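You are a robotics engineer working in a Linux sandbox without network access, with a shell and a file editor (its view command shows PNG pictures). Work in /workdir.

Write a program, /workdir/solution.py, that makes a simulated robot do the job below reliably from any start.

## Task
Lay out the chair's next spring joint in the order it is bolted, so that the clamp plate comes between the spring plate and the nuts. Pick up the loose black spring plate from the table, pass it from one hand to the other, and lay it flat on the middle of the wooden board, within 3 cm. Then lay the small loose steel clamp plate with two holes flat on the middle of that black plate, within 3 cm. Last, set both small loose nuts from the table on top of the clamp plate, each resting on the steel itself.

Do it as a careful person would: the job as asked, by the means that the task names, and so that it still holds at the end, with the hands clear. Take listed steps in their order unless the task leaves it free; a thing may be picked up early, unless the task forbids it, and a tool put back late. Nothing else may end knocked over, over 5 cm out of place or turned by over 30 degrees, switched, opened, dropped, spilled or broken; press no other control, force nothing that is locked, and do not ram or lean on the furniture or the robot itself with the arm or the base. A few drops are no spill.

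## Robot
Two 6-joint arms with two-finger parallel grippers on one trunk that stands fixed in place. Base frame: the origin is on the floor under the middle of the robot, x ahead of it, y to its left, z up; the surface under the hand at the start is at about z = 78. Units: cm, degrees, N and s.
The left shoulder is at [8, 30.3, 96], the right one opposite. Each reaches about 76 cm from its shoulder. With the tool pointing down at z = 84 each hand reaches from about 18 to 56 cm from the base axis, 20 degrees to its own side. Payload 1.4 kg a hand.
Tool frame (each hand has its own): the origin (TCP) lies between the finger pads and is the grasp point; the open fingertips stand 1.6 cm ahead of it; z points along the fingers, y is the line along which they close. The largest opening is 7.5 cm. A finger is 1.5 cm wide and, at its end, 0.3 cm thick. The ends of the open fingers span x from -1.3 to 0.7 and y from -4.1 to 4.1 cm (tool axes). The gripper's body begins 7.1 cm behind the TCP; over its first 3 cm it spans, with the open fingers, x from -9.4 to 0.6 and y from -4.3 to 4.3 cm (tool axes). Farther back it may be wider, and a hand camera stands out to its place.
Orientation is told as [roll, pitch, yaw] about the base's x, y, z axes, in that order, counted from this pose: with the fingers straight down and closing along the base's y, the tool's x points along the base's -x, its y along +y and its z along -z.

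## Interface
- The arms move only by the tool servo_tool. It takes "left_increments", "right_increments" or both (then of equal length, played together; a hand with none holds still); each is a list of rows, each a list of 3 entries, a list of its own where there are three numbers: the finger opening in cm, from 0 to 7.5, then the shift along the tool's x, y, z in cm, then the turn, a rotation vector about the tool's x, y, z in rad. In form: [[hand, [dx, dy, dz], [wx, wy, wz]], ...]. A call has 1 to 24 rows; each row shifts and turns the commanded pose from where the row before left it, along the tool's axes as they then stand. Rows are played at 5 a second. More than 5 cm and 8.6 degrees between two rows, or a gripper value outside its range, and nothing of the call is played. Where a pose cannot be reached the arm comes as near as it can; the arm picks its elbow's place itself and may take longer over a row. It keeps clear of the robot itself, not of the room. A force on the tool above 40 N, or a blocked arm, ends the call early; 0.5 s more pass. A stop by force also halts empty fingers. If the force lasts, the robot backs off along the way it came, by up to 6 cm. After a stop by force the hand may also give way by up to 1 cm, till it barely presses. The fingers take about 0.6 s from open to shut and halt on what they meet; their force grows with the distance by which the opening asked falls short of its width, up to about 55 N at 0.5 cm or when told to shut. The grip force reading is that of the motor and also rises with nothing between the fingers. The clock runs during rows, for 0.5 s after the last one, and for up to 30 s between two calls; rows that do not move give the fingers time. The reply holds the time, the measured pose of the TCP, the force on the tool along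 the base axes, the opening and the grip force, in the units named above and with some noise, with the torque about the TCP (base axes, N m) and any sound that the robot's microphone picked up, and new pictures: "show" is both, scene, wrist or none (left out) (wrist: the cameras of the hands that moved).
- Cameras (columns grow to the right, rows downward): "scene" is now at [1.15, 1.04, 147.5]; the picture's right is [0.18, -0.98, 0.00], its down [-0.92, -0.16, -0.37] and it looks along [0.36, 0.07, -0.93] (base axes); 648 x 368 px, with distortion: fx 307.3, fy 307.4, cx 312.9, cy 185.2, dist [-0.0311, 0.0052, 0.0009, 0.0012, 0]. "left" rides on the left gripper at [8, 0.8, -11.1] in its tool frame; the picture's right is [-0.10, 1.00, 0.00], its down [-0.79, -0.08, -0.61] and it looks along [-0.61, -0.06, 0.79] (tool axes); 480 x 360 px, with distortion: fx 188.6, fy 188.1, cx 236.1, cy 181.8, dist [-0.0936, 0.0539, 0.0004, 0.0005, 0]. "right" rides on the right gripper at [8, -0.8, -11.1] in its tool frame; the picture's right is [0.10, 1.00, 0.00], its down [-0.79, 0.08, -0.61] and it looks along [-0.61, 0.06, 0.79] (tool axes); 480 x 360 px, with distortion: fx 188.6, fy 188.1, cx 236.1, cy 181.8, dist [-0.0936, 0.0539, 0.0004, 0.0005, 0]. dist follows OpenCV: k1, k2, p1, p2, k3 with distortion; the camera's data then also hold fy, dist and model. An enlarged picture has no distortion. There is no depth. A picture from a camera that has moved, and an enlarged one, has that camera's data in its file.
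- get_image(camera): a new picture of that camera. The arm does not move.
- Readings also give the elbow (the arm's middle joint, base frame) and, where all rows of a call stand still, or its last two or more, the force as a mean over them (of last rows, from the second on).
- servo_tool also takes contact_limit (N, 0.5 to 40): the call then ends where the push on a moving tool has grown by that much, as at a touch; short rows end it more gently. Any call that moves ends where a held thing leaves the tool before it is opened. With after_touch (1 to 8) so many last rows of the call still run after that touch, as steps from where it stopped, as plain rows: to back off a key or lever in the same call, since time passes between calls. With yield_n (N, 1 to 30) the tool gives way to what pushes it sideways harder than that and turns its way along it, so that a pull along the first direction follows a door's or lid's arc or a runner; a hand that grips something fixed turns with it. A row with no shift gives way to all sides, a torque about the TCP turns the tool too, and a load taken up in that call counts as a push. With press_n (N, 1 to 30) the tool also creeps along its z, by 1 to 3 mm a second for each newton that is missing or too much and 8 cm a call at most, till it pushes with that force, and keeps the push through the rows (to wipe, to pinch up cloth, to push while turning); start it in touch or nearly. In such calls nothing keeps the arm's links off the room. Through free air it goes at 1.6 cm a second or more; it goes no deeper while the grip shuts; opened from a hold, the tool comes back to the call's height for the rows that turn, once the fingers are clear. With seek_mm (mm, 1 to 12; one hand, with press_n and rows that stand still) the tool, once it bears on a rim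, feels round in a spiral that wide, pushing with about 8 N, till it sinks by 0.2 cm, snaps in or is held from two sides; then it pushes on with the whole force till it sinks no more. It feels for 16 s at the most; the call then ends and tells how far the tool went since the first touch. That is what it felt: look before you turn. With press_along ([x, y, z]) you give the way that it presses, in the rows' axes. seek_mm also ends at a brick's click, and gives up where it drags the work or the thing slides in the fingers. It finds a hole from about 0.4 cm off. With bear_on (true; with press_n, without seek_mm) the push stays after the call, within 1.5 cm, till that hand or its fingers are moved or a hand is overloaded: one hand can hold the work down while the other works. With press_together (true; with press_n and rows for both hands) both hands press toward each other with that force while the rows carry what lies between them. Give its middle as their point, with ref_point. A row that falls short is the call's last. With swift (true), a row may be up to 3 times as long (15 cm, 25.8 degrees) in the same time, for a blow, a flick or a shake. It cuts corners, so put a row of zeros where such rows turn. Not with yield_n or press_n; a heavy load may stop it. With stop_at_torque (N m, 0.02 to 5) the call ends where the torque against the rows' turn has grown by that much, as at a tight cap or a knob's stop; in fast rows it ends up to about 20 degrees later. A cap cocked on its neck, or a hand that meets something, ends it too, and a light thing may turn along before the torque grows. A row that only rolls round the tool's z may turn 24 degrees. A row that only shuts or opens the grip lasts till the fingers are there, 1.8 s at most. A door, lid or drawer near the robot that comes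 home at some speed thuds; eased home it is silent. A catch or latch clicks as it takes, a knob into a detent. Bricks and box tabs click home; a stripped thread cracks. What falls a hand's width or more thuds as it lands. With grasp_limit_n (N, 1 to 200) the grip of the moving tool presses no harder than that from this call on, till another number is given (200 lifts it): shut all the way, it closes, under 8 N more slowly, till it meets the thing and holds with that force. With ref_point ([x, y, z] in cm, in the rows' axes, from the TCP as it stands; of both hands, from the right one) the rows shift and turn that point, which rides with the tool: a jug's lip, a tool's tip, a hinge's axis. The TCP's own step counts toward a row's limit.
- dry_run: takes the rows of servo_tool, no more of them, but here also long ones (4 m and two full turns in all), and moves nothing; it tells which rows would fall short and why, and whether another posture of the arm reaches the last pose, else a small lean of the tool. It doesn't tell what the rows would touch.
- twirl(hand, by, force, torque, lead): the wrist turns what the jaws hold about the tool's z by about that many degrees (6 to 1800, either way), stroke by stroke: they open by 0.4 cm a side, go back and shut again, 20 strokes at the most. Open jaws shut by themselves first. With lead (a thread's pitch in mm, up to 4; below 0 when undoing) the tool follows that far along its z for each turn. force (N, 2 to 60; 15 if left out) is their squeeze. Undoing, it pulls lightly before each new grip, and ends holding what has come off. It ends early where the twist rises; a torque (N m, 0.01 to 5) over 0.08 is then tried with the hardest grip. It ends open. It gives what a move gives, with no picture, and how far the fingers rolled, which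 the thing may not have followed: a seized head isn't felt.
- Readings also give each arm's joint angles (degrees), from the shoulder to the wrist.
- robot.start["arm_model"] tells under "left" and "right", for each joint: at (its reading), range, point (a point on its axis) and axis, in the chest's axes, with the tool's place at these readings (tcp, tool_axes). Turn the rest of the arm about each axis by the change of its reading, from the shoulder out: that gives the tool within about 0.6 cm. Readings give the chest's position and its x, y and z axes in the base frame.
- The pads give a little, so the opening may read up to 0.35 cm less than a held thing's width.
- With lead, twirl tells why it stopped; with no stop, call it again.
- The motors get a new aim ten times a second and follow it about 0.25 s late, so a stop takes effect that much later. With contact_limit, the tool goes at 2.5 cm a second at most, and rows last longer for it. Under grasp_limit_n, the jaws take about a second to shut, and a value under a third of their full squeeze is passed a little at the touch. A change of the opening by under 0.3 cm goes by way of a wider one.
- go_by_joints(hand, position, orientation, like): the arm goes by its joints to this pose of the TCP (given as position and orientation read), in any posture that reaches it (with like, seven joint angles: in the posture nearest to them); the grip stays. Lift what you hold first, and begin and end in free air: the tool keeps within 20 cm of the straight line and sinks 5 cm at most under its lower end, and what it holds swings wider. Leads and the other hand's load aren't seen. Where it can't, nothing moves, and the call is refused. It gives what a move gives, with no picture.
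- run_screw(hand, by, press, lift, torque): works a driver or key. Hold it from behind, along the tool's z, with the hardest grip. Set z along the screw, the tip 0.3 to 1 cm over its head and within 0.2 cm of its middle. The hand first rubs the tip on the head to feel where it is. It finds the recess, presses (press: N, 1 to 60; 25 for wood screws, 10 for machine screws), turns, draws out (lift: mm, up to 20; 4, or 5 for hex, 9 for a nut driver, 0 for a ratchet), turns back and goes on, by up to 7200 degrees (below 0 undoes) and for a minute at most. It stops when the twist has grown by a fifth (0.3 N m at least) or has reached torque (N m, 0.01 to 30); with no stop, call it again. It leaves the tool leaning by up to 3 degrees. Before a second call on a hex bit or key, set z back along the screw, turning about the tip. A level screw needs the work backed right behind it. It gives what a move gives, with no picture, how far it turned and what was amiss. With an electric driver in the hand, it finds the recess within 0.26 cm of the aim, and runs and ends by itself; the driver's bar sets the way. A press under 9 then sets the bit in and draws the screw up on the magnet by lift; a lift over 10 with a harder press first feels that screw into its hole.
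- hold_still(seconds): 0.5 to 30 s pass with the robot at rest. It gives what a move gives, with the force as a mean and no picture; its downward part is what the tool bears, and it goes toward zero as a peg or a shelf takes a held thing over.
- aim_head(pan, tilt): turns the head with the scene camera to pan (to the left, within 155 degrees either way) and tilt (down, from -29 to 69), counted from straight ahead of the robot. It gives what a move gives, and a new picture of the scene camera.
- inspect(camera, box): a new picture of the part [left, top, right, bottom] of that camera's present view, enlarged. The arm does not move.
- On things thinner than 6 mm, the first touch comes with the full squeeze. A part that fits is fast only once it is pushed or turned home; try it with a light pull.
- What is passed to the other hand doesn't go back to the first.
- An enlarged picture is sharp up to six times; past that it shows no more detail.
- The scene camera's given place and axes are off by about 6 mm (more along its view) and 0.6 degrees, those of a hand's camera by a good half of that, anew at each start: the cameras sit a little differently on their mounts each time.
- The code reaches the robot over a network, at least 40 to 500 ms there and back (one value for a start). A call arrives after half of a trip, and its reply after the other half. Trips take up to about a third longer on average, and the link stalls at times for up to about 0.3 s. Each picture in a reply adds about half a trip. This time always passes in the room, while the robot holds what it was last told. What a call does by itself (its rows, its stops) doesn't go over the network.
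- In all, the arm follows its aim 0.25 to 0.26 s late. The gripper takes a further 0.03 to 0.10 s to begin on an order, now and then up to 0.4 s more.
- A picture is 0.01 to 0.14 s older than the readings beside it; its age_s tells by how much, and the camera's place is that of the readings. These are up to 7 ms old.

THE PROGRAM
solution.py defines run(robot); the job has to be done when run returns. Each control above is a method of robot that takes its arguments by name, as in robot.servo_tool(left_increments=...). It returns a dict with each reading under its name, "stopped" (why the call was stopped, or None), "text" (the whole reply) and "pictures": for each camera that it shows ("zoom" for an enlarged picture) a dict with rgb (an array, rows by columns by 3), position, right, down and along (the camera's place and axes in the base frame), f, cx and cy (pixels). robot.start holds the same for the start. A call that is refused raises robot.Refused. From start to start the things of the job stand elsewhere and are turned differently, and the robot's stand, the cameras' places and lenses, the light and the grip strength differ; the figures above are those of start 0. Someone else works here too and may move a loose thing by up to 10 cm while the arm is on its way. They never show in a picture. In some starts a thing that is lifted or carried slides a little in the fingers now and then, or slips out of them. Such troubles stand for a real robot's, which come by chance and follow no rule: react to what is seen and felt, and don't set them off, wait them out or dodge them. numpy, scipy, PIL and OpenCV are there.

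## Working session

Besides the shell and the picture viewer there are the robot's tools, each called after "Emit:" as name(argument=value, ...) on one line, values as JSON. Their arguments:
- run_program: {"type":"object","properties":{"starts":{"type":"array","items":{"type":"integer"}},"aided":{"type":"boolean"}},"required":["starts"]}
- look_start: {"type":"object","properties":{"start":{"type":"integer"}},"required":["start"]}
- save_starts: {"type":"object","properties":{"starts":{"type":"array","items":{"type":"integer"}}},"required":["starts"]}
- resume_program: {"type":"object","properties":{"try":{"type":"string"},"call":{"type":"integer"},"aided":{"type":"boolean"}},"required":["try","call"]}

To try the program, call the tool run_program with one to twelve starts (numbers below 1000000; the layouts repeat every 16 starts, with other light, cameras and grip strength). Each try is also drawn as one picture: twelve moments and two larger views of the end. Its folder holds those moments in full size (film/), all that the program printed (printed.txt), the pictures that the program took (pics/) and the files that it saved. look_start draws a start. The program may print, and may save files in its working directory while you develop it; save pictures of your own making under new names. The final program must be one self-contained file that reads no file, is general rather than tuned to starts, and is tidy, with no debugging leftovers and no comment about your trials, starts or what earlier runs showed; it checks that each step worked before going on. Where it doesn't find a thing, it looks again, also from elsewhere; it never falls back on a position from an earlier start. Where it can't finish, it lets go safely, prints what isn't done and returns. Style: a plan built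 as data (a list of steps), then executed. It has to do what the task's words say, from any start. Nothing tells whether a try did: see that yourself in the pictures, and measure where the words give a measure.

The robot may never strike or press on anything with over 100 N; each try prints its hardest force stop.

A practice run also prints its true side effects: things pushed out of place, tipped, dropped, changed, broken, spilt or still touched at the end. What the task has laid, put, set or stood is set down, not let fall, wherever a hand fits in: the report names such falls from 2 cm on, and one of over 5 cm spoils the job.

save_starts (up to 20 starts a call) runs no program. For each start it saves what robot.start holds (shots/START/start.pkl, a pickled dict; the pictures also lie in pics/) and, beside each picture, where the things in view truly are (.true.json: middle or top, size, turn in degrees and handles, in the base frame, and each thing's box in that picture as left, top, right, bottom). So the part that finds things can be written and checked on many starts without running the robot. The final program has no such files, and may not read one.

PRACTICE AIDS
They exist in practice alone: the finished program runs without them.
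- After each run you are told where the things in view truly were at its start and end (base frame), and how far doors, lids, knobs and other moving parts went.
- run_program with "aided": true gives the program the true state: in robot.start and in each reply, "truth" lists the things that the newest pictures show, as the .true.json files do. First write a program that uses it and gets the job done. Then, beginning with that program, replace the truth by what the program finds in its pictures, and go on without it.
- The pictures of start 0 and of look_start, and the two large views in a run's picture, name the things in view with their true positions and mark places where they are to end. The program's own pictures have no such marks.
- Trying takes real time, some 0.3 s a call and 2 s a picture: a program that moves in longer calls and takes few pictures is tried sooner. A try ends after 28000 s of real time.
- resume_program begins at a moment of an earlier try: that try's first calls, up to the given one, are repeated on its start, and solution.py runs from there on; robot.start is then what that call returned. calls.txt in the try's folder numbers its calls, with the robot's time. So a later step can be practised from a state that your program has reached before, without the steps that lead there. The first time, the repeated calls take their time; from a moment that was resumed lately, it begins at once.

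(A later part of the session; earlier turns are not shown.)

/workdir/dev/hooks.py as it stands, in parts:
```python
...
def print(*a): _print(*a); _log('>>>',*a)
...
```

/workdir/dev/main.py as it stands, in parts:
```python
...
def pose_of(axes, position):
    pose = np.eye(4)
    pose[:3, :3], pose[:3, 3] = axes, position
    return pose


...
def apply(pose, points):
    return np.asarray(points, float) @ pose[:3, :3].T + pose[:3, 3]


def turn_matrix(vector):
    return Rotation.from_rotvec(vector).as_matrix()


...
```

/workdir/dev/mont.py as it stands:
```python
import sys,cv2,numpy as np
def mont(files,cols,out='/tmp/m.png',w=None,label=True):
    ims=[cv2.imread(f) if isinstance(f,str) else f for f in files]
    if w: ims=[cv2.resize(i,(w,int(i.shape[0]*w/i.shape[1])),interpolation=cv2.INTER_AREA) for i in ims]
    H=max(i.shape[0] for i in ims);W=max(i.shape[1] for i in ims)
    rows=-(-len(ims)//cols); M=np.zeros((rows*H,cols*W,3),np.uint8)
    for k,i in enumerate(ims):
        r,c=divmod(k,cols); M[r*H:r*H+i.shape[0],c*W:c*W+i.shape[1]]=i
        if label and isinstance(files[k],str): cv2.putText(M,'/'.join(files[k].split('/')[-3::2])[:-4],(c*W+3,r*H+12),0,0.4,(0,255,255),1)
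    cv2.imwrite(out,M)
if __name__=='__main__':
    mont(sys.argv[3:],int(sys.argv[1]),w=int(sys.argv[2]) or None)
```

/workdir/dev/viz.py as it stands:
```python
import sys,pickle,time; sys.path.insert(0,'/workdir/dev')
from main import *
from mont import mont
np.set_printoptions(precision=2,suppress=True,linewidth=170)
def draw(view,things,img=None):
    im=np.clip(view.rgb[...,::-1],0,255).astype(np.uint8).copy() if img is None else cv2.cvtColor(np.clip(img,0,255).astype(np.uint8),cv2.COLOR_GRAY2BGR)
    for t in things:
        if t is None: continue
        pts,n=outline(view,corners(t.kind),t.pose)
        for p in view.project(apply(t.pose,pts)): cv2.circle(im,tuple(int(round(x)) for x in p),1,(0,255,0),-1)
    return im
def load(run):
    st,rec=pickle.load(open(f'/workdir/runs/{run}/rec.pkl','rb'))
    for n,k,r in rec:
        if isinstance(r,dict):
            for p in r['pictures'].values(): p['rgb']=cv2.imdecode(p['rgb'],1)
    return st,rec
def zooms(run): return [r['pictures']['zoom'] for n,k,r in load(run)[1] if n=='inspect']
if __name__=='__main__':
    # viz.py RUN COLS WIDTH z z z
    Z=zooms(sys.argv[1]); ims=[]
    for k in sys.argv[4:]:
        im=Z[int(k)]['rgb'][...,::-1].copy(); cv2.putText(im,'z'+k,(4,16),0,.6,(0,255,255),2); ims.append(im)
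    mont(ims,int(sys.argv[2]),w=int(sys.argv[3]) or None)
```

View /workdir/runs/008_start3/film.png

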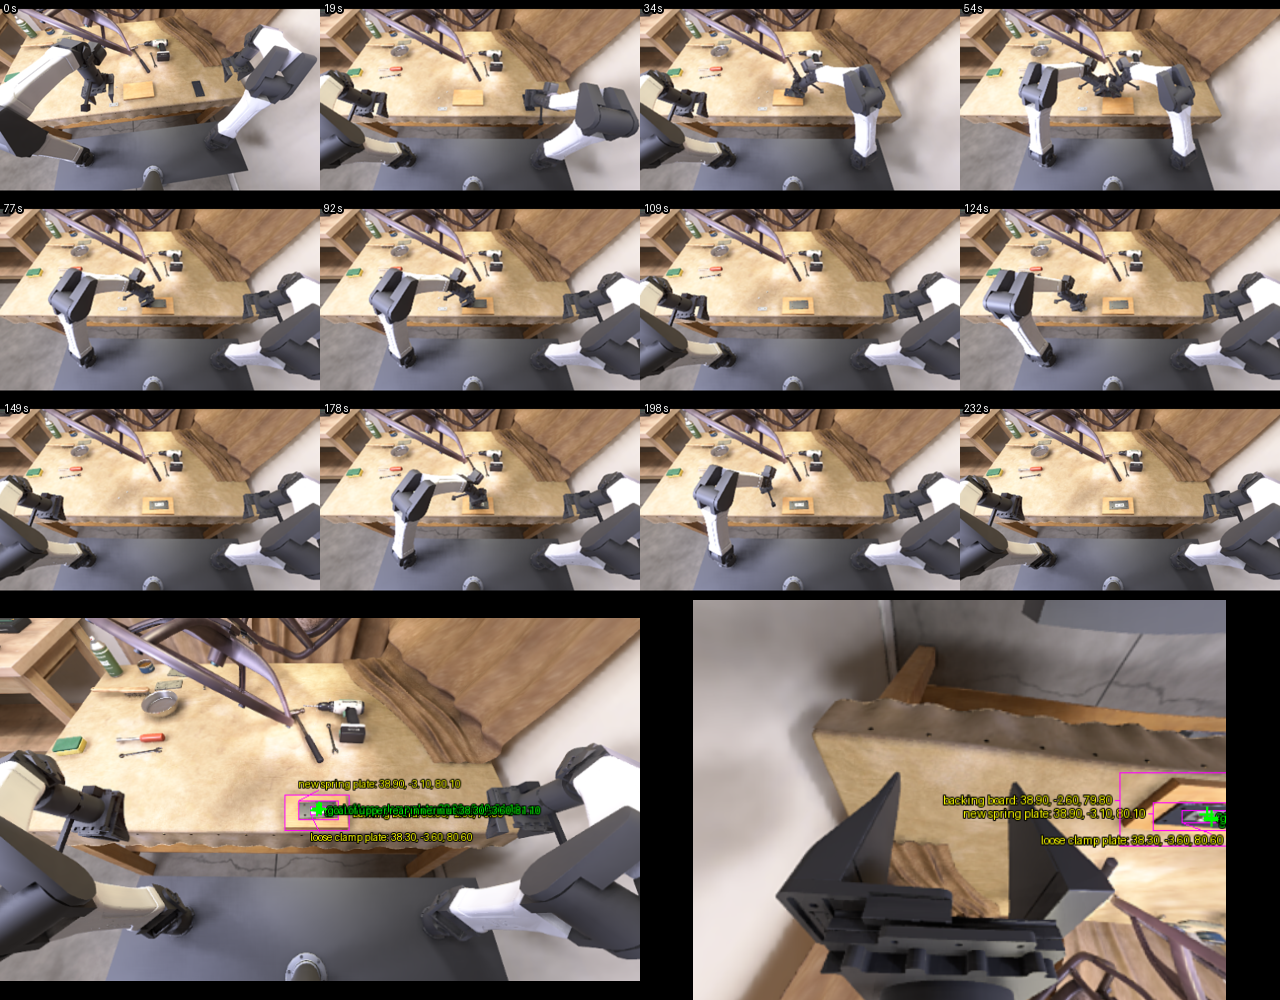

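```bash
cd /workdir && cp dev/main.py dev/main_v008.py; grep -v "fit 0\|nut?" runs/008_start3/log.txt | sed 's/  */ /g' | cut -c1-190 | head -100
```

```text
 #1 t2.8 l go [24. 47. 94.][ 0. -10. 0.] err [-0.25 -0.15 -0.03] lag [0.25 0.15 0.03] F [-1.4, -2.3, -1.0] w 7.48
 #2 t4.5 r go [ 24. -47. 94.][ 0. -10. 0.] err [ 0.04 -0.09 -0.05] lag [-0.04 0.09 0.05] F [3.2, -3.3, 1.8] w 7.51
SURVEY z4 -0.25 board[44.95 4.31 78.9 ][ 0. -0. 89.8] spring plate[ 41.66 -35.75 78.3 ][ -0. -0. 179.6] clamp plate[36.97 20.78 78.2 ][ 0. 0. 90.] nut[44.91 24.18 78.28][ 0. 0. 30.] nut[49.8
>>> pass the spring plate over and lay it on the board
 GRASP right 180 40 2.0
 #10 t12.8 r go [ 39. -23.5 84. ][ 0. -15. 0.] err [-0.28 -0.16 0.16] lag [ 0.28 0.16 -0.16] F [-3.6, -1.3, 0.3] w 7.51
 truth ing p[42.0, -36.4, 78.3]0/0 amp p[37.0, 20.5, 78.2]0/0
 z5 r FINGERS True [-7.08 -0.72 11.93]
 #12 t14.8 r go [ 39.66 -35.73 83.7 ][ -0. -40. -0.4] err [-0.01 -0.04 -0.11] lag [0.01 0.04 0.11] F [2.7, 0.1, -1.5] w 7.51
 truth ing p[42.0, -36.4, 78.3]0/0 amp p[37.0, 20.5, 78.2]0/0
 z6 r look [ 39.27 -35.18 84.06][ -0.5 -41.6 1.9] off [-0.38 0.6 0.47] [-0.4 -2.2 2.1]
 fit 1.00 spring plate[ 41.76 -35.78 78.3 ][ -0. -0. 179.7]
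 sight spring plate[ 41.76 -35.78 78.3 ][ -0. -0. 179.7]
 #14 t17.6 r go [ 39.76 -35.77 80.4 ][ 0. -40. -0.3] err [-0.14 0.12 0.23] lag [ 0.16 -0.08 -0.13] F [-1.4, 0.0, 1.6] w 7.51
 truth ing p[42.0, -36.4, 78.3]0/0 amp p[37.0, 20.5, 78.2]0/0
 z7 r look [ 39.65 -35.6 80.67][ -0.2 -39.9 0.4] off [-0.36 0.64 0.5 ] [-0.4 -2.2 2.1]
 fit 1.00 spring plate[ 41.79 -35.77 78.3 ][ -0. -0. 179.7]
 sight spring plate[ 41.79 -35.77 78.3 ][ -0. -0. 179.7]
 #16 t19.5 r go [ 39.79 -35.76 79.2 ][ 0. -40. -0.3] err [ 0.38 -0.02 0.2 ] lag [-0.23 -0.06 -0.33] F [0.5, 0.7, 2.7] w 7.51
 truth ing p[42.0, -36.4, 78.3]0/0 amp p[37.0, 20.5, 78.2]0/0
 z8 r look [ 40.2 -35.8 79.45][ -0.3 -40.4 0.4] off [-0.33 0.61 0.55] [-0.4 -2.2 2.1]
 fit 1.00 spring plate[ 41.79 -35.77 78.3 ][ 0. -0. 179.7]
 sight spring plate[ 41.79 -35.77 78.3 ][ 0. -0. 179.7]
 #18 t20.9 r go [ 39.79 -35.76 79.2 ][ 0. -40. -0.3] err [-0.09 0.01 -0.12] lag [-0.14 -0.07 -0.21] F [0.2, 1.2, 0.6] w 7.51
 #19 t22.8 r go [ 39.79 -35.76 77.85][ 0. -40. -0.3] err [ 0.1 -0.05 0.2 ] lag [-0.24 -0.03 -0.41] F [0.2, 0.5, 3.1] w 7.51
 #20 r GRIP 0 w 5.79 N 53.8 [ 39.9 -35.79 78.05][ -0.2 -40.5 0. ]
 #21 t26.9 r go [ 39.9 -35.79 82.7 ][ -0.2 -40.5 0. ] err [-0.98 0.18 -1.16] lag [ 0.73 -0.21 0.75] F [-0.4, 0.5, -3.1] w 5.79
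 #22 t28.2 r go [ 38.92 -35.61 82.7 ][ 0.2 -38.7 -0.3] err [-0. -0.02 -0.07] lag [ 0.74 -0.19 0.82] F [0.4, 0.7, -3.9] w 5.79
 #24 t34.9 r go [44.95 2.31 82.7 ][ -0. -40. 90.] err [ 0.71 -0.7 0.69] lag [0.03 0.52 0.14] F [-5.0, -1.8, -1.3] w 5.79
 #25 t37.4 l go [38.5 34. 84. ][ 0. -15. 0.] err [-0.3 -0.03 0.03] lag [ 0.3 0.03 -0.03] F [-2.4, 0.9, -1.2] w 7.48
 truth ing p[46.1, 3.0, 83.3]88/1 amp p[37.0, 20.5, 78.2]0/0 outer[45.0, 24.0, 78.3]-90/0 inner[50.0, 19.0, 78.3]-90/0
 z9 l FINGERS True [-7.37 0.8 12.58]
 truth ing p[46.1, 3.0, 83.3]88/1 amp p[37.0, 20.5, 78.2]0/0
 z10 r look [45.97 1.54 83. ][ 0.1 -41.2 88.2] off [-0.01 0.55 0.16] [ 1.5 -2.1 1.4]
 #28 t41.6 l go [46.4 15.54 87.74][ 0. -40. -91.7] err [0.03 0.3 0.2 ] lag [-0.03 -0.3 -0.2 ] F [-5.2, 0.3, 0.3] w 7.48
 #29 t43.3 l go [46.28 11.55 86.24][ 0. -40. -91.7] err [ 0.11 -0.24 0.41] lag [-0.14 -0.06 -0.6 ] F [-0.7, 0.7, 1.4] w 7.48
 truth ing p[46.1, 3.0, 83.3]88/1 amp p[37.0, 20.5, 78.2]0/0
 z11 l look [46.39 12.12 86.35][ -1.9 -40.6 -89.9] off [ 0.01 0.82 -0.29] [-0.1 2.1 0.5]
 #31 t46.4 l go [46.15 8.27 84.48][ -0.5 -43.5 -91.7] err [ 0.16 0.34 -0.16] lag [-0.3 -0.4 -0.44] F [-0.9, 0.5, 1.1] w 7.48
 truth ing p[46.1, 3.0, 83.3]88/1 amp p[37.0, 20.5, 78.2]0/0
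 z12 l look [46.38 8.79 84.25][ -0.1 -42.8 -91.9] off [ 0.09 0.99 -0.35] [0.2 2.2 0.4]
 !! ['the left forearm leant on something, up to 4 N']
 #33 t48.2 l go [46.13 7.47 83.75][ -0.5 -43.5 -91.8] err [ 0.01 0.49 -0.15] lag [-0.31 -0.89 -0.29] F [0.6, 3.7, 1.5] w 7.48
 truth ing p[46.1, 3.0, 83.3]88/1 amp p[37.0, 20.5, 78.2]0/0
 z13 l look [46.15 8.01 83.54][ -0.7 -43.1 -90.9] off [ 0.09 1.03 -0.41] [0.3 2.2 0.5]
 !! ['the left forearm leant on something, up to 6 N']
 #35 t50.0 l go [46.1 6.79 82.56][ -0.3 -43.5 -91.9] err [-0.1 -0.26 0.43] lag [-0.21 -0.62 -0.72] F [-1.4, 2.5, 3.5] w 7.48
 #36 l GRIP 0 w 5.82 N 53.4 [46.14 6.4 82.91][ 0.4 -43.7 -92.1]
 #37 r GRIP 7.5 w 7.52 N 0.0 [45.98 0.79 82.69][ 0.5 -40.2 87.9]
 #38 t56.7 r go [45.8 -4.2 84.69][ 0.5 -40.2 87.9] err [ 0.16 0.68 -0.4 ] lag [-0.13 -0.17 0.54] F [5.0, 1.4, -1.0] w 7.52
 #39 t61.0 r go [ 24. -47. 94.][ 0. -10. 0.] err [-0.29 0.34 -0.04] lag [ 0.29 -0.34 0.04] F [-1.9, 2.8, -1.5] w 7.52
 #40 t62.2 l go [44.96 8.09 82.7 ][ 0. -44. -90.2] err [-0.7 -0.49 -1.56] lag [ 0.49 -0.13 0.84] F [4.9, -2.8, 0.1] w 5.82
 truth ing p[44.0, 3.4, 81.2]89/3 amp p[37.0, 20.5, 78.2]0/0
 z14 l look [44.05 7.37 81.08][ -2.2 -42.8 -89.4] off [-0.11 0.8 -0.47] [0.4 2.2 0.2]
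 #42 t64.1 l go [44.05 7.37 82.7 ][ -2.2 -42.8 -89.4] err [ 0.05 0.04 -0.08] lag [ 0.44 -0.17 0.91] F [0.8, 0.0, -0.1] w 5.82
 #43 t68.8 l go [44.1 35.41 82.62][ -3.9 -42. -88.3] err [ 0.35 -0.27 0.95] lag [ 0.1 0.1 -0.04] F [-4.7, -2.7, 0.0] w 5.82
SURVEY z20 -0.25 board[38.82 -2.18 78.9 ][ 0. 0. 89.8] None clamp plate[36.97 20.78 78.2 ][ 0. 0. 90.] nut[44.91 24.18 78.28][ 0. 0. 35.] nut[49.86 19.14 78.28][ 0. 0. 25.]
 #50 t77.5 l go [38.83 1.6 82.7 ][ 0. -44. -90.2] err [-0.36 0.54 -0.2 ] lag [ 0.46 -0.44 0.16] F [-4.2, 1.5, -0.3] w 5.82
 truth ing p[38.7, -1.4, 82.5]90/2 amp p[37.0, 20.5, 78.2]0/0
 z21 l look [38.72 2.51 82.33][ -0.8 -43.1 -89.3] off [ 0.14 1.17 -0.64] [0.9 1.8 0.4]
 #52 t82.5 l go [38.72 30.51 82.33][ -0.8 -43.1 -89.3] err [ 0.18 -0.46 0.12] lag [0.28 0.02 0.04] F [-2.2, -2.6, -0.9] w 5.82
SURVEY z31 -0.25 board[38.82 -2.18 78.9 ][ 0. 0. 89.8] None clamp plate[36.93 20.81 78.2 ][ 0. 0. 90.9] nut[49.83 19.17 78.28][ 0. 0. 25.]
 #63 t91.7 l go [38.83 1.6 82.7 ][ 0. -44. -90.2] err [-0.27 0.51 -0.27] lag [ 0.55 -0.49 0.31] F [-4.2, 3.1, 0.5] w 5.82
 truth ing p[38.6, -1.9, 82.6]90/2 amp p[37.0, 20.5, 78.2]0/0
 z32 l look [38.5 2.14 82.54][ -1.7 -42.9 -88.4] off [ 0.08 1.2 -0.54] [1.1 2. 0.5]
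 sight board[38.66 -2.35 78.9 ][ 0. 0. 89.8]
 #65 t93.7 l go [38.67 1.43 80.8 ][ 0. -44. -90.2] err [ 0.1 -0.01 0.09] lag [ 0.45 -0.48 0.22] F [-1.7, 1.8, 0.0] w 5.82
 truth ing p[38.9, -2.5, 80.9]90/2 amp p[37.0, 20.5, 78.2]0/0
 z33 l look [38.83 1.52 80.92][ -1.4 -43.1 -89.1] off [ 0.14 1.29 -0.5 ] [1.1 2.1 0.5]
 sight board[38.67 -2.35 78.9 ][ 0. -0. 89.8]
 #67 t95.9 l go [38.69 1.43 79.7 ][ 0. -44. -90.2] err [ 0.43 -0.31 0.41] lag [ 0.02 -0.17 -0.19] F [0.9, 0.3, 1.5] w 5.82
 #68 t97.4 l go [38.69 1.43 79.7 ][ 0. -44. -90.2] err [ 0.64 -0.46 0.42] lag [-0.62 0.29 -0.61] F [6.5, -2.6, 1.5] w 5.82
 #69 t99.0 l go [38.69 1.43 79.7 ][ 0. -44. -90.2] err [ 0.57 -0.45 0.51] lag [-1.19 0.74 -1.12] F [3.6, -1.6, 2.8] w 5.82
 !! ["left hand out of reach, approached as far as the arm can: row 1 (row 1: the arm can't take that pose from this posture; short by 0.0 cm and 3.0 degrees)"]
>>> setback: the left arm stopped short: out of reach
 #71 t102.7 l go [39.39 0.97 82.7 ][ 3.8 -45.5 -92.6] err [-1.44 0.79 -1.65] lag [ 1.2 -0.79 1.2 ] F [1.3, -0.4, -2.1] w 7.1
 #72 t104.1 l go [37.95 1.76 82.7 ][ 2.7 -45.5 -92.1] err [-0.3 0.23 -0.67] lag [ 1.2 -1.02 1.2 ] F [-1.6, -0.2, -1.4] w 7.1
 #73 t105.2 l go [37.65 1.99 82.7 ][ 1.5 -45. -91.1] err [-0.23 -0.11 -0.49] lag [ 1.2 -0.91 1.2 ] F [-0.3, 0.0, -1.5] w 7.1
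 #74 t109.4 l go [24. 47. 94.][ 0. -10. 0.] err [-1.19 0.46 -1.15] lag [ 1.19 -0.46 1.15] F [-1.1, -2.8, -1.7] w 7.1
SURVEY z38 -0.25 board[38.82 -2.18 78.9 ][ 0. 0. 89.8] spring plate[38.88 -2.65 80.1 ][ 0. -0. 92.7] clamp plate[36.97 20.78 78.2 ][ 0. 0. 90.1] nut[44.91 24.18 78.28][ 0. 0. 30.] nut[49.83 
>>> lay the clamp plate on the spring plate
 GRASP left 180 30 0.15
 #81 t116.2 l go [36.97 20.93 83.7 ][ 0. -30. -89.9] err [-1.55 0.93 -1.14] lag [ 1.2 -0.93 1.14] F [-2.7, 1.4, 0.6] w 4.0
 truth ing p[39.0, -3.1, 80.1]93/0 amp p[37.0, 20.5, 78.2]0/0 outer[45.0, 24.0, 78.3]-90/0 inner[50.0, 19.0, 78.3]-90/0
 z39 l look [35.32 21.19 82.87][ -0.7 -31.2 -88.9] off [ 0.04 0.62 -0.2 ] [-0.5 2. 0.6]
 fit 1.00 clamp plate[37.03 20.96 78.2 ][ 0. 0. 89.5]
 sight clamp plate[37.03 20.96 78.2 ][ 0. 0. 89.5]
 #83 t118.5 l go [37.03 21.11 80.4 ][ 0. -30. -90.5] err [-0.39 -0.18 0.23] lag [ 1.2 -0.75 0.91] F [-3.1, 1.3, 1.1] w 4.0
 truth ing p[39.0, -3.1, 80.1]93/0 amp p[37.0, 20.5, 78.2]0/0 outer[45.0, 24.0, 78.3]-90/0 inner[50.0, 19.0, 78.3]-90/0
 z40 l look [36.66 20.88 80.67][ -0.2 -30.2 -90.1] off [ 0.05 0.57 -0.16] [-0.5 1.9 0.6]
 fit 1.00 clamp plate[37.05 20.99 78.2 ][ 0. 0. 89.7]
 sight clamp plate[37.05 20.99 78.2 ][ 0. 0. 89.7]
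 #85 t120.3 l go [37.05 21.14 79.2 ][ 0. -30. -90.3] err [ 0.06 -0.2 0.28] lag [ 1.14 -0.55 0.64] F [0.8, 0.1, 1.8] w 4.0
 truth ing p[39.0, -3.1, 80.1]93/0 amp p[37.0, 20.5, 78.2]0/0 outer[45.0, 24.0, 78.3]-90/0 inner[50.0, 19.0, 78.3]-90/0
 z41 l look [37.03 20.83 79.5 ][ 0.3 -30.2 -90.6] off [-0.02 0.46 -0.14] [-0.5 2. 0.4]
 fit 1.00 clamp plate[37.04 21.04 78.2 ][-0. 0. 89.5]
 sight clamp plate[37.04 21.04 78.2 ][-0. 0. 89.5]
 #87 t121.8 l go [37.04 21.19 79.2 ][ 0. -30. -90.5] err [-0.1 -0.15 -0.11] lag [ 1.2 -0.4 0.74] F [-0.3, -0.6, 2.8] w 4.0
 #88 t123.8 l go [37.04 21.19 77.85][ 0. -30. -90.5] err [-0.02 0.04 0.17] lag [ 1.2 -0.44 0.57] F [-1.4, -0.4, 3.4] w 4.0
 #89 l GRIP 0 w 2.28 N 53.7 [36.9 21.24 78.01][ -0. -30.1 -90.6]
```

```bash
cd /workdir && cat dev/kin.py; grep -n '!!' runs/008_start*/log.txt | cut -c1-200; cat > /tmp/t2.py <<'E'
import sys; sys.path.insert(0,'/workdir/dev')
from viz import *
st,rec=load('008_start3')
m=st['arm_model']['left']; print(m['range']); print(np.array(m['axis'])); print(np.array(m['point'])); print(m['at'])
def pts(q):
    T=pose_of(np.eye(3),st['chest position']); out=[]
    for ax,p,a in zip(m['axis'],m['point'],np.radians(np.array(q)-m['at'])):
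        R=turn_matrix(np.multiply(ax,a)); T=T@pose_of(R,p-R@p); out.append(apply(T,p))
    return np.array(out)
for i in (28,29,31,33,35,36,40,50,67,69,70):
    r=rec[i-1][2]; q=r['left_joint angles']; print(i,q,r['left_position'],*pts(q)[3:])
E
python /tmp/t2.py; python dev/mont.py 2 640 runs/008_start3/film/03_54s.png runs/008_start3/film/09_178s.png
```

```text
import numpy as np,pickle
from scipy.spatial.transform import Rotation as Rot
from scipy.optimize import least_squares
from base import rot
S=pickle.load(open('/workdir/shots/0/start.pkl','rb'))
def fk(h,q,S=S,pts=False):
    m=S['arm_model'][h]; R=np.eye(3); t=np.zeros(3); P=[]
    for a,p,d in zip(m['axis'],m['point'],np.radians(np.array(q)-m['at'])):
        p=np.array(p); P.append(R@p+t+[0,0,96]); r=Rot.from_rotvec(np.array(a)*d).as_matrix()
        t=t+R@(p-r@p); R=R@r
    out=R@m['tcp']+t+[0,0,96],R@np.array(m['tool_axes']).T
    return out+(np.array(P),) if pts else out
def ik(h,p,R):
    m=S['arm_model'][h]; idx=[0,1,3,4,5,6]; rg=np.array(m['range'])[idx]
    def full(x): q=np.zeros(7); q[idx]=x; return q
    def f(x):
        a,b=fk(h,full(x)); return np.r_[a-p,20*Rot.from_matrix(b@R.T).as_rotvec()]
    r=least_squares(f,[0,40,90,50,90,0],bounds=(rg[:,0],rg[:,1]))
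    return full(r.x),np.linalg.norm(r.fun)
runs/008_start0/log.txt:148:   !! ['the left forearm leant on something, up to 5 N']
runs/008_start0/log.txt:207:   !! ['the left forearm leant on something, up to 5 N']
runs/008_start3/log.txt:54:   !! ['the left forearm leant on something, up to 4 N']
runs/008_start3/log.txt:59:   !! ['the left forearm leant on something, up to 6 N']
runs/008_start3/log.txt:117:   !! ["left hand out of reach, approached as far as the arm can: row 1 (row 1: the arm can't take that pose from this posture; short by 0.0 cm and 3.0 degrees)"]
[[-148.0, 173.0], [-88.0, 118.0], [0.0, 0.0], [2.0, 175.0], [-88.0, 88.0], [2.0, 178.0], [-118.0, 118.0]]
[[ 0.    0.   -1.  ]
 [ 0.41  0.91  0.  ]
 [ 0.    0.    0.  ]
 [ 0.41  0.91  0.  ]
 [ 0.41  0.91  0.  ]
 [ 0.91 -0.41  0.01]
 [-0.01 -0.    1.  ]]
[[ 6.   30.   -4.09]
 [ 7.82 29.18  0.  ]
 [ 7.82 29.18  0.  ]
 [ 9.4  28.47 26.34]
 [32.35 18.16 28.23]
 [36.   16.53 20.85]
 [32.42 18.15 17.3 ]]
[24.19, 3.76, 0.0, 95.72, 80.16, 90.32, 24.06]
28 [9.0, 31.1, 0.0, 86.8, 55.3, 51.0, -79.8] [46.43, 16.41, 89.48] [ 21.45  27.53 118.61] [ 45.62  23.7  112.46] [ 50.36  22.96 105.57] [ 46.45  21.33 102.39]
29 [14.8, 32.5, 0.0, 88.1, 47.8, 51.0, -73.0] [46.38, 11.89, 88.18] [ 21.65  25.85 118.27] [ 45.    19.68 110.97] [ 50.19  18.32 104.51] [ 46.41  17.01 101.04]
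31 [18.5, 34.0, 0.0, 91.9, 37.6, 49.8, -68.6] [46.26, 8.45, 86.11] [ 21.9   24.66 117.89] [ 44.07  17.24 108.39] [ 49.66  15.38 102.41] [46.06 14.18 98.72]
33 [19.6, 34.5, 0.0, 93.0, 34.9, 49.7, -66.5] [46.03, 7.64, 85.46] [ 21.98  24.29 117.76] [ 43.74  16.54 107.61] [ 49.4   14.54 101.75] [45.84 13.38 98.  ]
35 [21.3, 35.4, 0.0, 93.2, 32.4, 49.7, -64.7] [45.89, 6.17, 84.9] [ 22.12  23.7  117.53] [ 43.45  15.38 106.93] [ 49.18  13.16 101.22] [45.68 12.06 97.4 ]
36 [21.4, 35.4, 0.0, 93.4, 31.5, 49.8, -64.6] [46.01, 6.05, 84.82] [ 22.11  23.67 117.53] [ 43.39  15.33 106.85] [ 49.18  13.07 101.21] [45.73 11.97 97.35]
40 [20.9, 33.9, 0.0, 100.1, 27.8, 50.1, -63.7] [44.16, 7.23, 83.06] [ 21.63  24.01 117.92] [ 42.    16.24 105.22] [47.67 14.08 99.42] [44.14 13.   95.62]
50 [31.3, 25.2, 0.0, 111.7, 15.8, 54.1, -50.5] [38.55, 2.02, 84.47] [ 17.32  23.1  119.89] [ 35.37  12.12 106.11] [ 41.28   8.54 101.34] [38.32  7.92 96.99]
67 [32.7, 29.8, 0.0, 111.6, 9.7, 54.2, -49.1] [38.94, 0.53, 82.1] [ 18.73  21.81 118.92] [ 35.54  11.02 103.51] [41.47  7.22 98.94] [38.6   6.6  94.53]
69 [32.7, 28.6, 0.0, 115.0, 4.1, 54.1, -49.0] [39.01, 0.44, 82.17] [ 18.32  22.07 119.19] [ 34.63  11.6  103.03] [40.77  7.67 98.88] [38.12  6.91 94.36]
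70 [32.6, 28.6, 0.0, 115.0, 3.8, 54.2, -49.0] [39.14, 0.43, 82.26] [ 18.34  22.09 119.19] [ 34.66  11.65 103.03] [40.83  7.72 98.92] [38.21  6.94 94.38]
```

View /tmp/m.png

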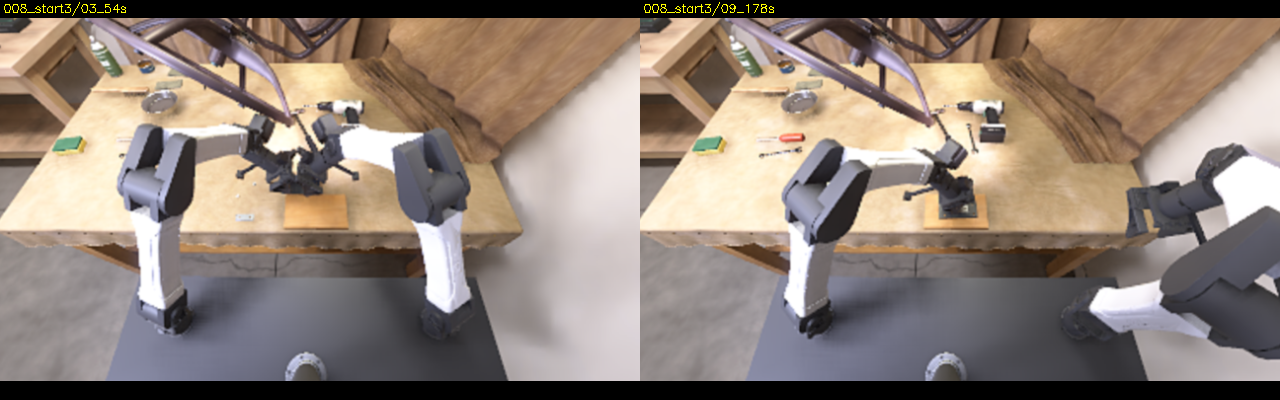

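```bash
cd /workdir && for n in 148 207; do sed -n "$((n-7)),$((n+12))p" runs/008_start0/log.txt | grep -v "fit \|nut?\|truth\|sight" | sed 's/  */ /g' | cut -c1-170; echo; done; cat > /tmp/t2.py <<'E'
import sys; sys.path.insert(0,'/workdir/dev')
from viz import *
st,rec=load('008_start0')
m=st['arm_model']['left']
def pts(q):
    T=pose_of(np.eye(3),st['chest position']); out=[]
    for ax,p,a in zip(m['axis'],m['point'],np.radians(np.array(q)-m['at'])):
        R=turn_matrix(np.multiply(ax,a)); T=T@pose_of(R,p-R@p); out.append(apply(T,p))
    return np.array(out)
for i,(n,k,r) in enumerate(rec):
    if n=='servo_tool' and 'left_increments' in k:
        q=r['left_joint angles']
        if pts(q)[5][0]>41 or 'leant' in r['text']: print(i+1,'LEANT' if 'leant' in r['text'] else '',np.round(q).astype(int),*pts(q)[4:].round(1))
E
python /tmp/t2.py
```

```text
 #90 t114.8 l go [39.51 28.46 79.2 ][ 0. -30. -30.] err [ 0.13 0.04 -0.21] lag [0.01 0.17 0.21] F [2.4, 0.3, -0.5] w 2.65
 #91 t116.6 l go [39.51 28.46 77.85][ 0. -30. -30.] err [ 0.31 -0.01 0.7 ] lag [-0.3 0.17 -0.49] F [-0.4, 1.2, 1.0] w 2.65
 #92 t118.1 l go [39.51 28.46 77.85][ 0. -30. -30.] err [0.17 0. 0.14] lag [-0.47 0.17 -0.64] F [0.0, 1.1, 5.6] w 2.65
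 #93 l GRIP 0 w 1.0 N 54.1 [39.72 28.43 77.98][ 0.2 -31.1 -30.1]
 #94 t122.5 l go [39.72 28.43 82.7 ][ 0.2 -31.1 -30.1] err [-0.76 -0.04 -1.15] lag [0.29 0.21 0.51] F [-0.3, 0.4, -2.1] w 1.0
 #95 t123.7 l go [38.97 28.38 82.7 ][ -0.2 -30.6 -29.8] err [-0.05 -0.01 0.03] lag [0.34 0.22 0.49] F [-0.2, 0.8, -2.1] w 1.0
 !! ['the left forearm leant on something, up to 5 N']
 #96 t127.7 l go [39.63 9.2 82.7 ][ 0. -30. -90.6] err [0.43 0.31 0.66] lag [-0.09 -0.09 -0.18] F [-2.3, 1.8, -0.8] w 0.99
 z37 l look [40.13 10.7 83.43][ -0. -27.8 -89.6] off [-0.3 0.39 -0.52] [0.5 2.8 0.8]
 #98 t129.4 l go [39.69 9.28 81.8 ][ 0. -30. -90.6] err [ 0.32 -0.19 0.26] lag [-0.41 0.09 -0.43] F [0.1, -0.2, 1.7] w 0.99
 z38 l look [40.04 9.16 82.03][ 1.2 -29.6 -91. ] off [-0.27 0.46 -0.55] [0.7 2.7 0.9]
 #100 t130.6 l go [39.67 9.29 81.8 ][ 0. -30. -90.6] err [-0.06 -0.01 -0.24] lag [-0.35 0.11 -0.2 ] F [2.1, -0.2, 0.3] w 0.99
 #101 t132.2 l go [39.67 9.29 80.7 ][ 0. -30. -90.6] err [ 0.11 -0.06 0.47] lag [-0.46 0.17 -0.67] F [0.2, 0.7, 1.4] w 0.99

 #134 t161.4 l go [44.67 23.57 77.85][ -0. -30. -35.] err [-0.13 0.13 0.09] lag [-0.1 0.3 -0.65] F [-2.8, -1.5, 1.7] w 2.72
 #135 l GRIP 0 w 1.01 N 53.9 [44.6 23.68 77.96][ 0.3 -30.6 -35.2]
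 #136 t165.8 l go [44.6 23.68 82.7 ][ 0.3 -30.6 -35.2] err [-0.42 0.13 -1.2 ] lag [0.33 0.17 0.55] F [0.7, -0.5, -2.2] w 1.01
 #137 t166.9 l go [44.17 23.81 82.7 ][ -0.1 -29.8 -34.8] err [-0.01 -0.02 -0.04] lag [0.34 0.19 0.59] F [0.1, -0.3, -1.5] w 1.01
 !! ['the left forearm leant on something, up to 5 N']
 #138 t170.3 l go [39.37 7. 82.7 ][ 0. -30. -86.5] err [0.46 0.22 0.8 ] lag [-0.12 -0.03 -0.21] F [-4.5, 2.0, -0.3] w 1.01
 z59 l look [40.03 8.15 83.58][ 0.4 -28.4 -85.5] off [-0.07 0.53 -0.59] [0.7 2.6 0.8]
 #140 t172.1 l go [39.44 7. 81.8 ][ 0. -30. -86.5] err [ 0.3 -0.08 0.39] lag [-0.42 0.05 -0.6 ] F [0.4, 0.8, 1.7] w 1.01
 z60 l look [39.8 6.99 82.19][ 1. -29.9 -86.9] off [-0.02 0.6 -0.59] [0.9 2.6 0.8]
 #142 t173.3 l go [39.45 7. 81.8 ][ 0. -30. -86.4] err [-0.01 -0.04 -0.05] lag [-0.41 0.1 -0.54] F [0.1, 0.6, 1.8] w 1.01
 #143 t175.0 l go [39.45 7. 80.7 ][ 0. -30. -86.4] err [ 0.01 -0.08 0.08] lag [-0.42 0.18 -0.62] F [0.8, 0.3, 2.3] w 1.01

23  [ -5  23   0 104  38  88  -4] [ 41.5  33.  110.2] [ 47.2  33.4 104. ] [44.3 33.1 99.6]
26  [  3  18   0 106  53  50 -86] [ 39.8  28.3 112.1] [ 44.1  28.1 104.9] [ 40.2  26.  102. ]
27  [ 10  19   0 108  44  50 -78] [ 39.2  24.2 110.8] [ 44.2  23.3 104.1] [ 40.4  21.7 100.8]
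29  [ 12  22   0 114  32  45 -77] [ 38.4  23.3 107.3] [ 43.8  22.2 100.9] [40.1 20.5 97.6]
31  [ 13  22   0 116  28  45 -74] [ 37.9  22.4 106.6] [ 43.5  21.1 100.5] [39.8 19.4 97.1]
33  [ 14  23   0 116  24  45 -73] [ 37.8  21.8 105.7] [43.5 20.4 99.7] [39.9 18.7 96.2]
34  [ 14  23   0 116  25  45 -73] [ 37.8  21.8 105.6] [43.5 20.4 99.5] [39.8 18.7 96. ]
38  [ 15  22   0 118  24  49 -70] [ 36.9  21.5 105.6] [42.5 20.  99.5] [39.  18.6 95.9]
40  [ 15  22   0 118  24  49 -71] [ 37.3  21.4 105.5] [42.9 19.9 99.4] [39.3 18.5 95.8]
42  [ 16  25   0 118  21  49 -71] [ 37.5  21.3 104.1] [43.2 19.7 98.1] [39.6 18.3 94.4]
43  [ 15  25   0 119  20  49 -71] [ 37.3  21.3 103.8] [43.  19.8 97.9] [39.5 18.4 94.2]
44  [ 15  25   0 119  20  49 -70] [ 37.3  21.3 103.8] [43.1 19.8 97.9] [39.6 18.3 94.2]
45  [ 16  21   0 118  24  49 -70] [ 36.9  21.3 105.8] [42.6 19.7 99.8] [39.  18.3 96.2]
46  [ 16  21   0 116  27  49 -70] [ 37.2  21.2 106.7] [ 42.8  19.6 100.7] [39.2 18.2 97. ]
64  [ 26  24   0 105  35  64 -63] [ 38.1  14.5 109.1] [ 43.4  12.  103. ] [40.  11.9 98.9]
66  [ 27  26   0 108  30  64 -61] [ 37.6  13.9 107.4] [ 42.9  11.2 101.5] [39.7 11.1 97.3]
68  [ 27  26   0 109  29  64 -61] [ 37.2  13.9 106.9] [ 42.5  11.2 101. ] [39.3 11.2 96.8]
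69  [ 27  27   0 109  27  64 -61] [ 37.4  13.9 106.3] [ 42.7  11.1 100.5] [39.5 11.1 96.2]
70  [ 27  27   0 109  27  64 -61] [ 37.3  13.9 106.2] [ 42.6  11.2 100.3] [39.4 11.1 96.1]
71  [ 27  27   0 110  26  64 -61] [ 37.2  13.9 106.1] [ 42.6  11.2 100.3] [39.5 11.1 96. ]
72  [ 28  25   0 109  29  64 -61] [ 37.   13.8 107.3] [ 42.3  11.1 101.4] [39.1 11.  97.2]
73  [ 27  24   0 107  32  64 -61] [ 37.3  13.8 108.6] [ 42.5  11.1 102.6] [39.3 11.  98.4]
96 LEANT [ 25  23   0 106  36  65 -63] [ 37.9  15.3 109.4] [ 43.1  12.9 103.3] [39.7 12.9 99.2]
98  [ 26  24   0 109  30  64 -62] [ 37.2  14.5 107.8] [ 42.6  11.9 101.9] [39.4 11.8 97.7]
100  [ 26  24   0 110  29  64 -62] [ 37.   14.7 107.3] [ 42.3  12.  101.4] [39.1 11.9 97.2]
101  [ 26  24   0 111  28  64 -62] [ 36.9  14.7 106.9] [ 42.3  12.1 101. ] [39.1 11.9 96.8]
102  [ 26  25   0 111  27  64 -62] [ 36.9  14.8 106.5] [ 42.2  12.2 100.6] [39.  12.  96.4]
103  [ 26  25   0 111  26  64 -62] [ 36.8  14.7 106.5] [ 42.2  12.1 100.6] [39.  11.9 96.4]
104  [ 26  23   0 111  28  64 -62] [ 36.6  14.9 107.4] [ 41.9  12.2 101.5] [38.7 12.1 97.3]
105  [ 26  22   0 110  31  64 -62] [ 36.6  14.9 108.3] [ 41.9  12.2 102.4] [38.7 12.1 98.2]
125  [  7  14   0 120  15  78 -20] [ 35.9  26.1 108.8] [ 43.   25.2 104.5] [41.3 24.7 99.5]
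128  [  7  19   0 122   8  79 -21] [ 36.5  26.2 105.8] [ 43.6  25.4 101.4] [41.9 24.9 96.4]
131  [  6  20   0 124   4  79 -22] [ 36.   26.6 104.2] [43.2 25.8 99.9] [41.5 25.3 94.9]
134  [  6  22   0 125   3  77 -26] [ 36.2  27.  103. ] [43.3 26.3 98.5] [41.5 25.6 93.6]
135  [  6  22   0 125   3  77 -27] [ 36.2  27.  103. ] [43.3 26.3 98.6] [41.5 25.6 93.6]
136  [  6  17   0 122  12  77 -27] [ 36.2  27.  106.7] [ 43.2  26.3 102.2] [41.3 25.7 97.2]
137  [  6  16   0 120  16  77 -27] [ 36.4  26.9 108. ] [ 43.4  26.3 103.3] [41.5 25.6 98.4]
138 LEANT [ 28  23   0 107  32  67 -54] [ 36.7  13.3 109.4] [ 42.2  10.4 103.7] [39.2 10.4 99.4]
140  [ 30  24   0 109  27  66 -54] [ 36.2  12.7 107.8] [ 41.7   9.6 102.3] [38.8  9.7 97.9]
142  [ 30  24   0 110  26  66 -54] [ 36.   12.7 107.3] [ 41.4   9.6 101.8] [38.4  9.6 97.4]
143  [ 30  25   0 111  23  66 -54] [ 35.9  12.7 106.4] [ 41.4   9.5 100.9] [38.4  9.5 96.5]
144  [ 30  25   0 111  22  66 -54] [ 35.9  12.7 106.4] [ 41.4   9.5 100.9] [38.5  9.5 96.5]
145  [ 30  24   0 111  25  66 -53] [ 35.7  12.7 107.2] [ 41.1   9.6 101.7] [38.2  9.6 97.3]
146  [ 30  23   0 109  28  66 -53] [ 35.8  12.6 108.4] [ 41.2   9.5 102.8] [38.2  9.6 98.4]
```

```bash
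cd /workdir
python dev/viz.py 008_start3 3 480 14 21 32 33 41 43; grep -A1 "z21 \|z32 \|z33 " runs/008_start3/log.txt | grep fit
```

```text
      fit 0.00 board[38.64 -2.4  78.9 ][-0.   0.  88.9]
      fit 0.76 board[38.66 -2.35 78.9 ][ 0.   0.  89.8]
      fit 0.83 board[38.67 -2.35 78.9 ][ 0.  -0.  89.8]
```

View /tmp/m.png

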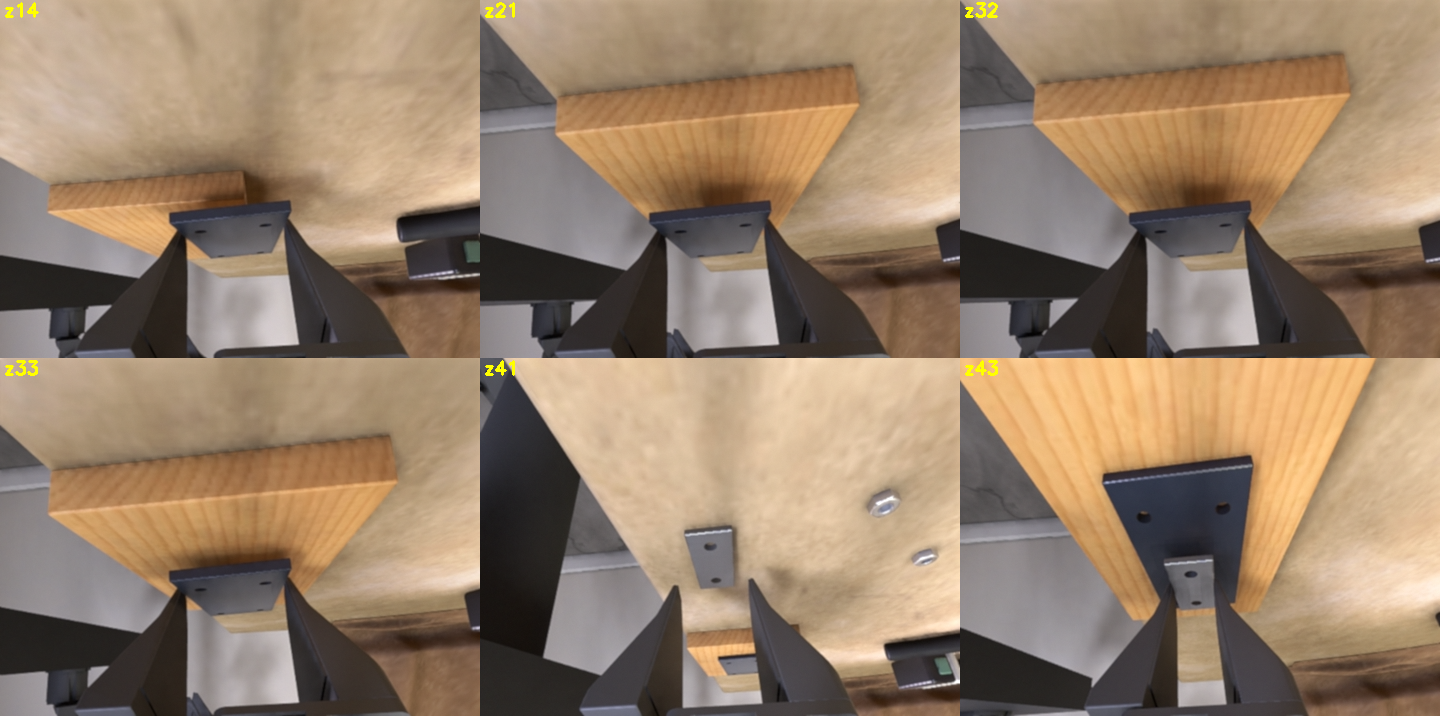

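```bash
cd /workdir && sed -n '104,124p;149,164p' runs/008_start0/log.txt | grep -v "fit \|nut?" | sed 's/  */ /g' | cut -c1-230
```

```text
 z24 l look [40.38 9.42 83.14][ -0.3 -29. -90.3] off [-0.25 0.39 -0.51] [0.5 2.8 0.8]
 sight spring plate[39.92 8.26 80.1 ][ 0. 0. 89.5]
 #66 t91.6 l go [39.92 8.41 81.4 ][ 0. -30. -90.5] err [ 0.31 -0.08 0.29] lag [-0.33 0.08 -0.48] F [0.0, 0.4, 1.4] w 2.26
 truth ing p[40.2, 8.7, 80.1]89/0 amp p[40.5, 8.4, 81.9]0/0
 z25 l look [40.26 8.43 81.65][ 0.7 -29.8 -90.7] off [-0.23 0.48 -0.55] [0.7 2.7 0.8]
 sight spring plate[39.9 8.26 80.1 ][ 0. 0. 89.6]
 #68 t92.8 l go [39.9 8.41 81.4 ][ 0. -30. -90.4] err [-0.15 0.12 -0.3 ] lag [-0.18 -0.04 -0.18] F [1.1, 0.3, 1.7] w 2.26
 #69 t94.3 l go [39.9 8.41 80.3 ][ 0. -30. -90.4] err [ 0.17 -0.09 0.27] lag [-0.35 0.05 -0.45] F [0.8, 1.1, 2.1] w 2.26
 #70 t95.5 l go [39.9 8.41 80.3 ][ 0. -30. -90.4] err [ 0.06 -0.04 0.05] lag [-0.4 0.09 -0.49] F [1.7, -0.2, 1.9] w 2.26
 #71 l GRIP 3.6 w 3.56 N 0.0 [40.25 8.23 80.42][ 1.6 -30.2 -91.1]
 #72 t98.6 l go [40.25 8.23 82.7 ][ 1.6 -30.2 -91.1] err [-0.56 0.14 -1.16] lag [ 0.16 -0.06 0.67] F [0.0, 1.3, -1.8] w 3.56
 #73 t99.8 l go [39.68 8.37 82.7 ][ 0.6 -29.8 -90.7] err [0.01 0.02 0.05] lag [ 0.16 -0.07 0.62] F [-0.5, 1.3, -2.1] w 3.56
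 #74 t103.5 l go [24. 47. 94.][ 0. -10. 0.] err [ 0.05 -0.3 0. ] lag [-0.05 0.3 -0. ] F [-2.0, -1.7, -2.2] w 3.56
SURVEY z30 -0.38 board[39.78 8.54 78.9 ][ 0. 0. 90.2] spring plate[39.65 8.28 80.1 ][ 0. 0. 89.4] clamp plate[39.61 7.95 80.6 ][ 0. 0. 89.4] nut[39.55 28.41 78.28][ 0. 0. 35.] nut[44.51 23.47 78.28][ 0. 0. 35.]
>>> set the first nut on the clamp plate
 GRASP left 300 30 0.15
 #81 t108.0 l go [39.41 28.47 83.7 ][ -0. -30. -25.] err [ 0.13 -0.01 0.31] lag [-0.13 0.01 -0.31] F [-1.1, 0.4, 0.8] w 2.65
 #96 t127.7 l go [39.63 9.2 82.7 ][ 0. -30. -90.6] err [0.43 0.31 0.66] lag [-0.09 -0.09 -0.18] F [-2.3, 1.8, -0.8] w 0.99
 truth ing p[40.0, 8.6, 80.1]89/0 amp p[40.0, 8.3, 80.6]-1/0 outer[40.4, 11.1, 83.8]-150/4
 z37 l look [40.13 10.7 83.43][ -0. -27.8 -89.6] off [-0.3 0.39 -0.52] [0.5 2.8 0.8]
 sight clamp plate[39.67 8.03 80.6 ][ 0. 0. 89.4]
 #98 t129.4 l go [39.69 9.28 81.8 ][ 0. -30. -90.6] err [ 0.32 -0.19 0.26] lag [-0.41 0.09 -0.43] F [0.1, -0.2, 1.7] w 0.99
 truth ing p[40.0, 8.6, 80.1]89/0 amp p[40.0, 8.3, 80.6]-1/0 outer[40.3, 9.5, 82.4]-151/2
 z38 l look [40.04 9.16 82.03][ 1.2 -29.6 -91. ] off [-0.27 0.46 -0.55] [0.7 2.7 0.9]
 sight clamp plate[39.66 8.04 80.6 ][ 0. 0. 89.4]
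 #100 t130.6 l go [39.67 9.29 81.8 ][ 0. -30. -90.6] err [-0.06 -0.01 -0.24] lag [-0.35 0.11 -0.2 ] F [2.1, -0.2, 0.3] w 0.99
 #101 t132.2 l go [39.67 9.29 80.7 ][ 0. -30. -90.6] err [ 0.11 -0.06 0.47] lag [-0.46 0.17 -0.67] F [0.2, 0.7, 1.4] w 0.99
 #102 t133.3 l go [39.67 9.29 80.7 ][ 0. -30. -90.6] err [-0.03 -0.09 0.02] lag [-0.43 0.26 -0.69] F [-0.4, 0.5, 2.1] w 0.99
 #103 l GRIP 2.3 w 2.32 N 0.0 [39.76 9.08 80.75][ 1.5 -30.3 -91.2]
 #104 t136.4 l go [39.76 9.08 82.7 ][ 1.5 -30.3 -91.2] err [-0.4 0.18 -1.05] lag [-0.03 0.08 0.37] F [1.7, -0.1, -1.3] w 2.32
 #105 t137.6 l go [39.36 9.26 82.7 ][ 1.1 -30.2 -90.8] err [-0.18 0.09 -0.12] lag [ 0.15 -0.01 0.49] F [0.0, 1.2, -1.2] w 2.32
```

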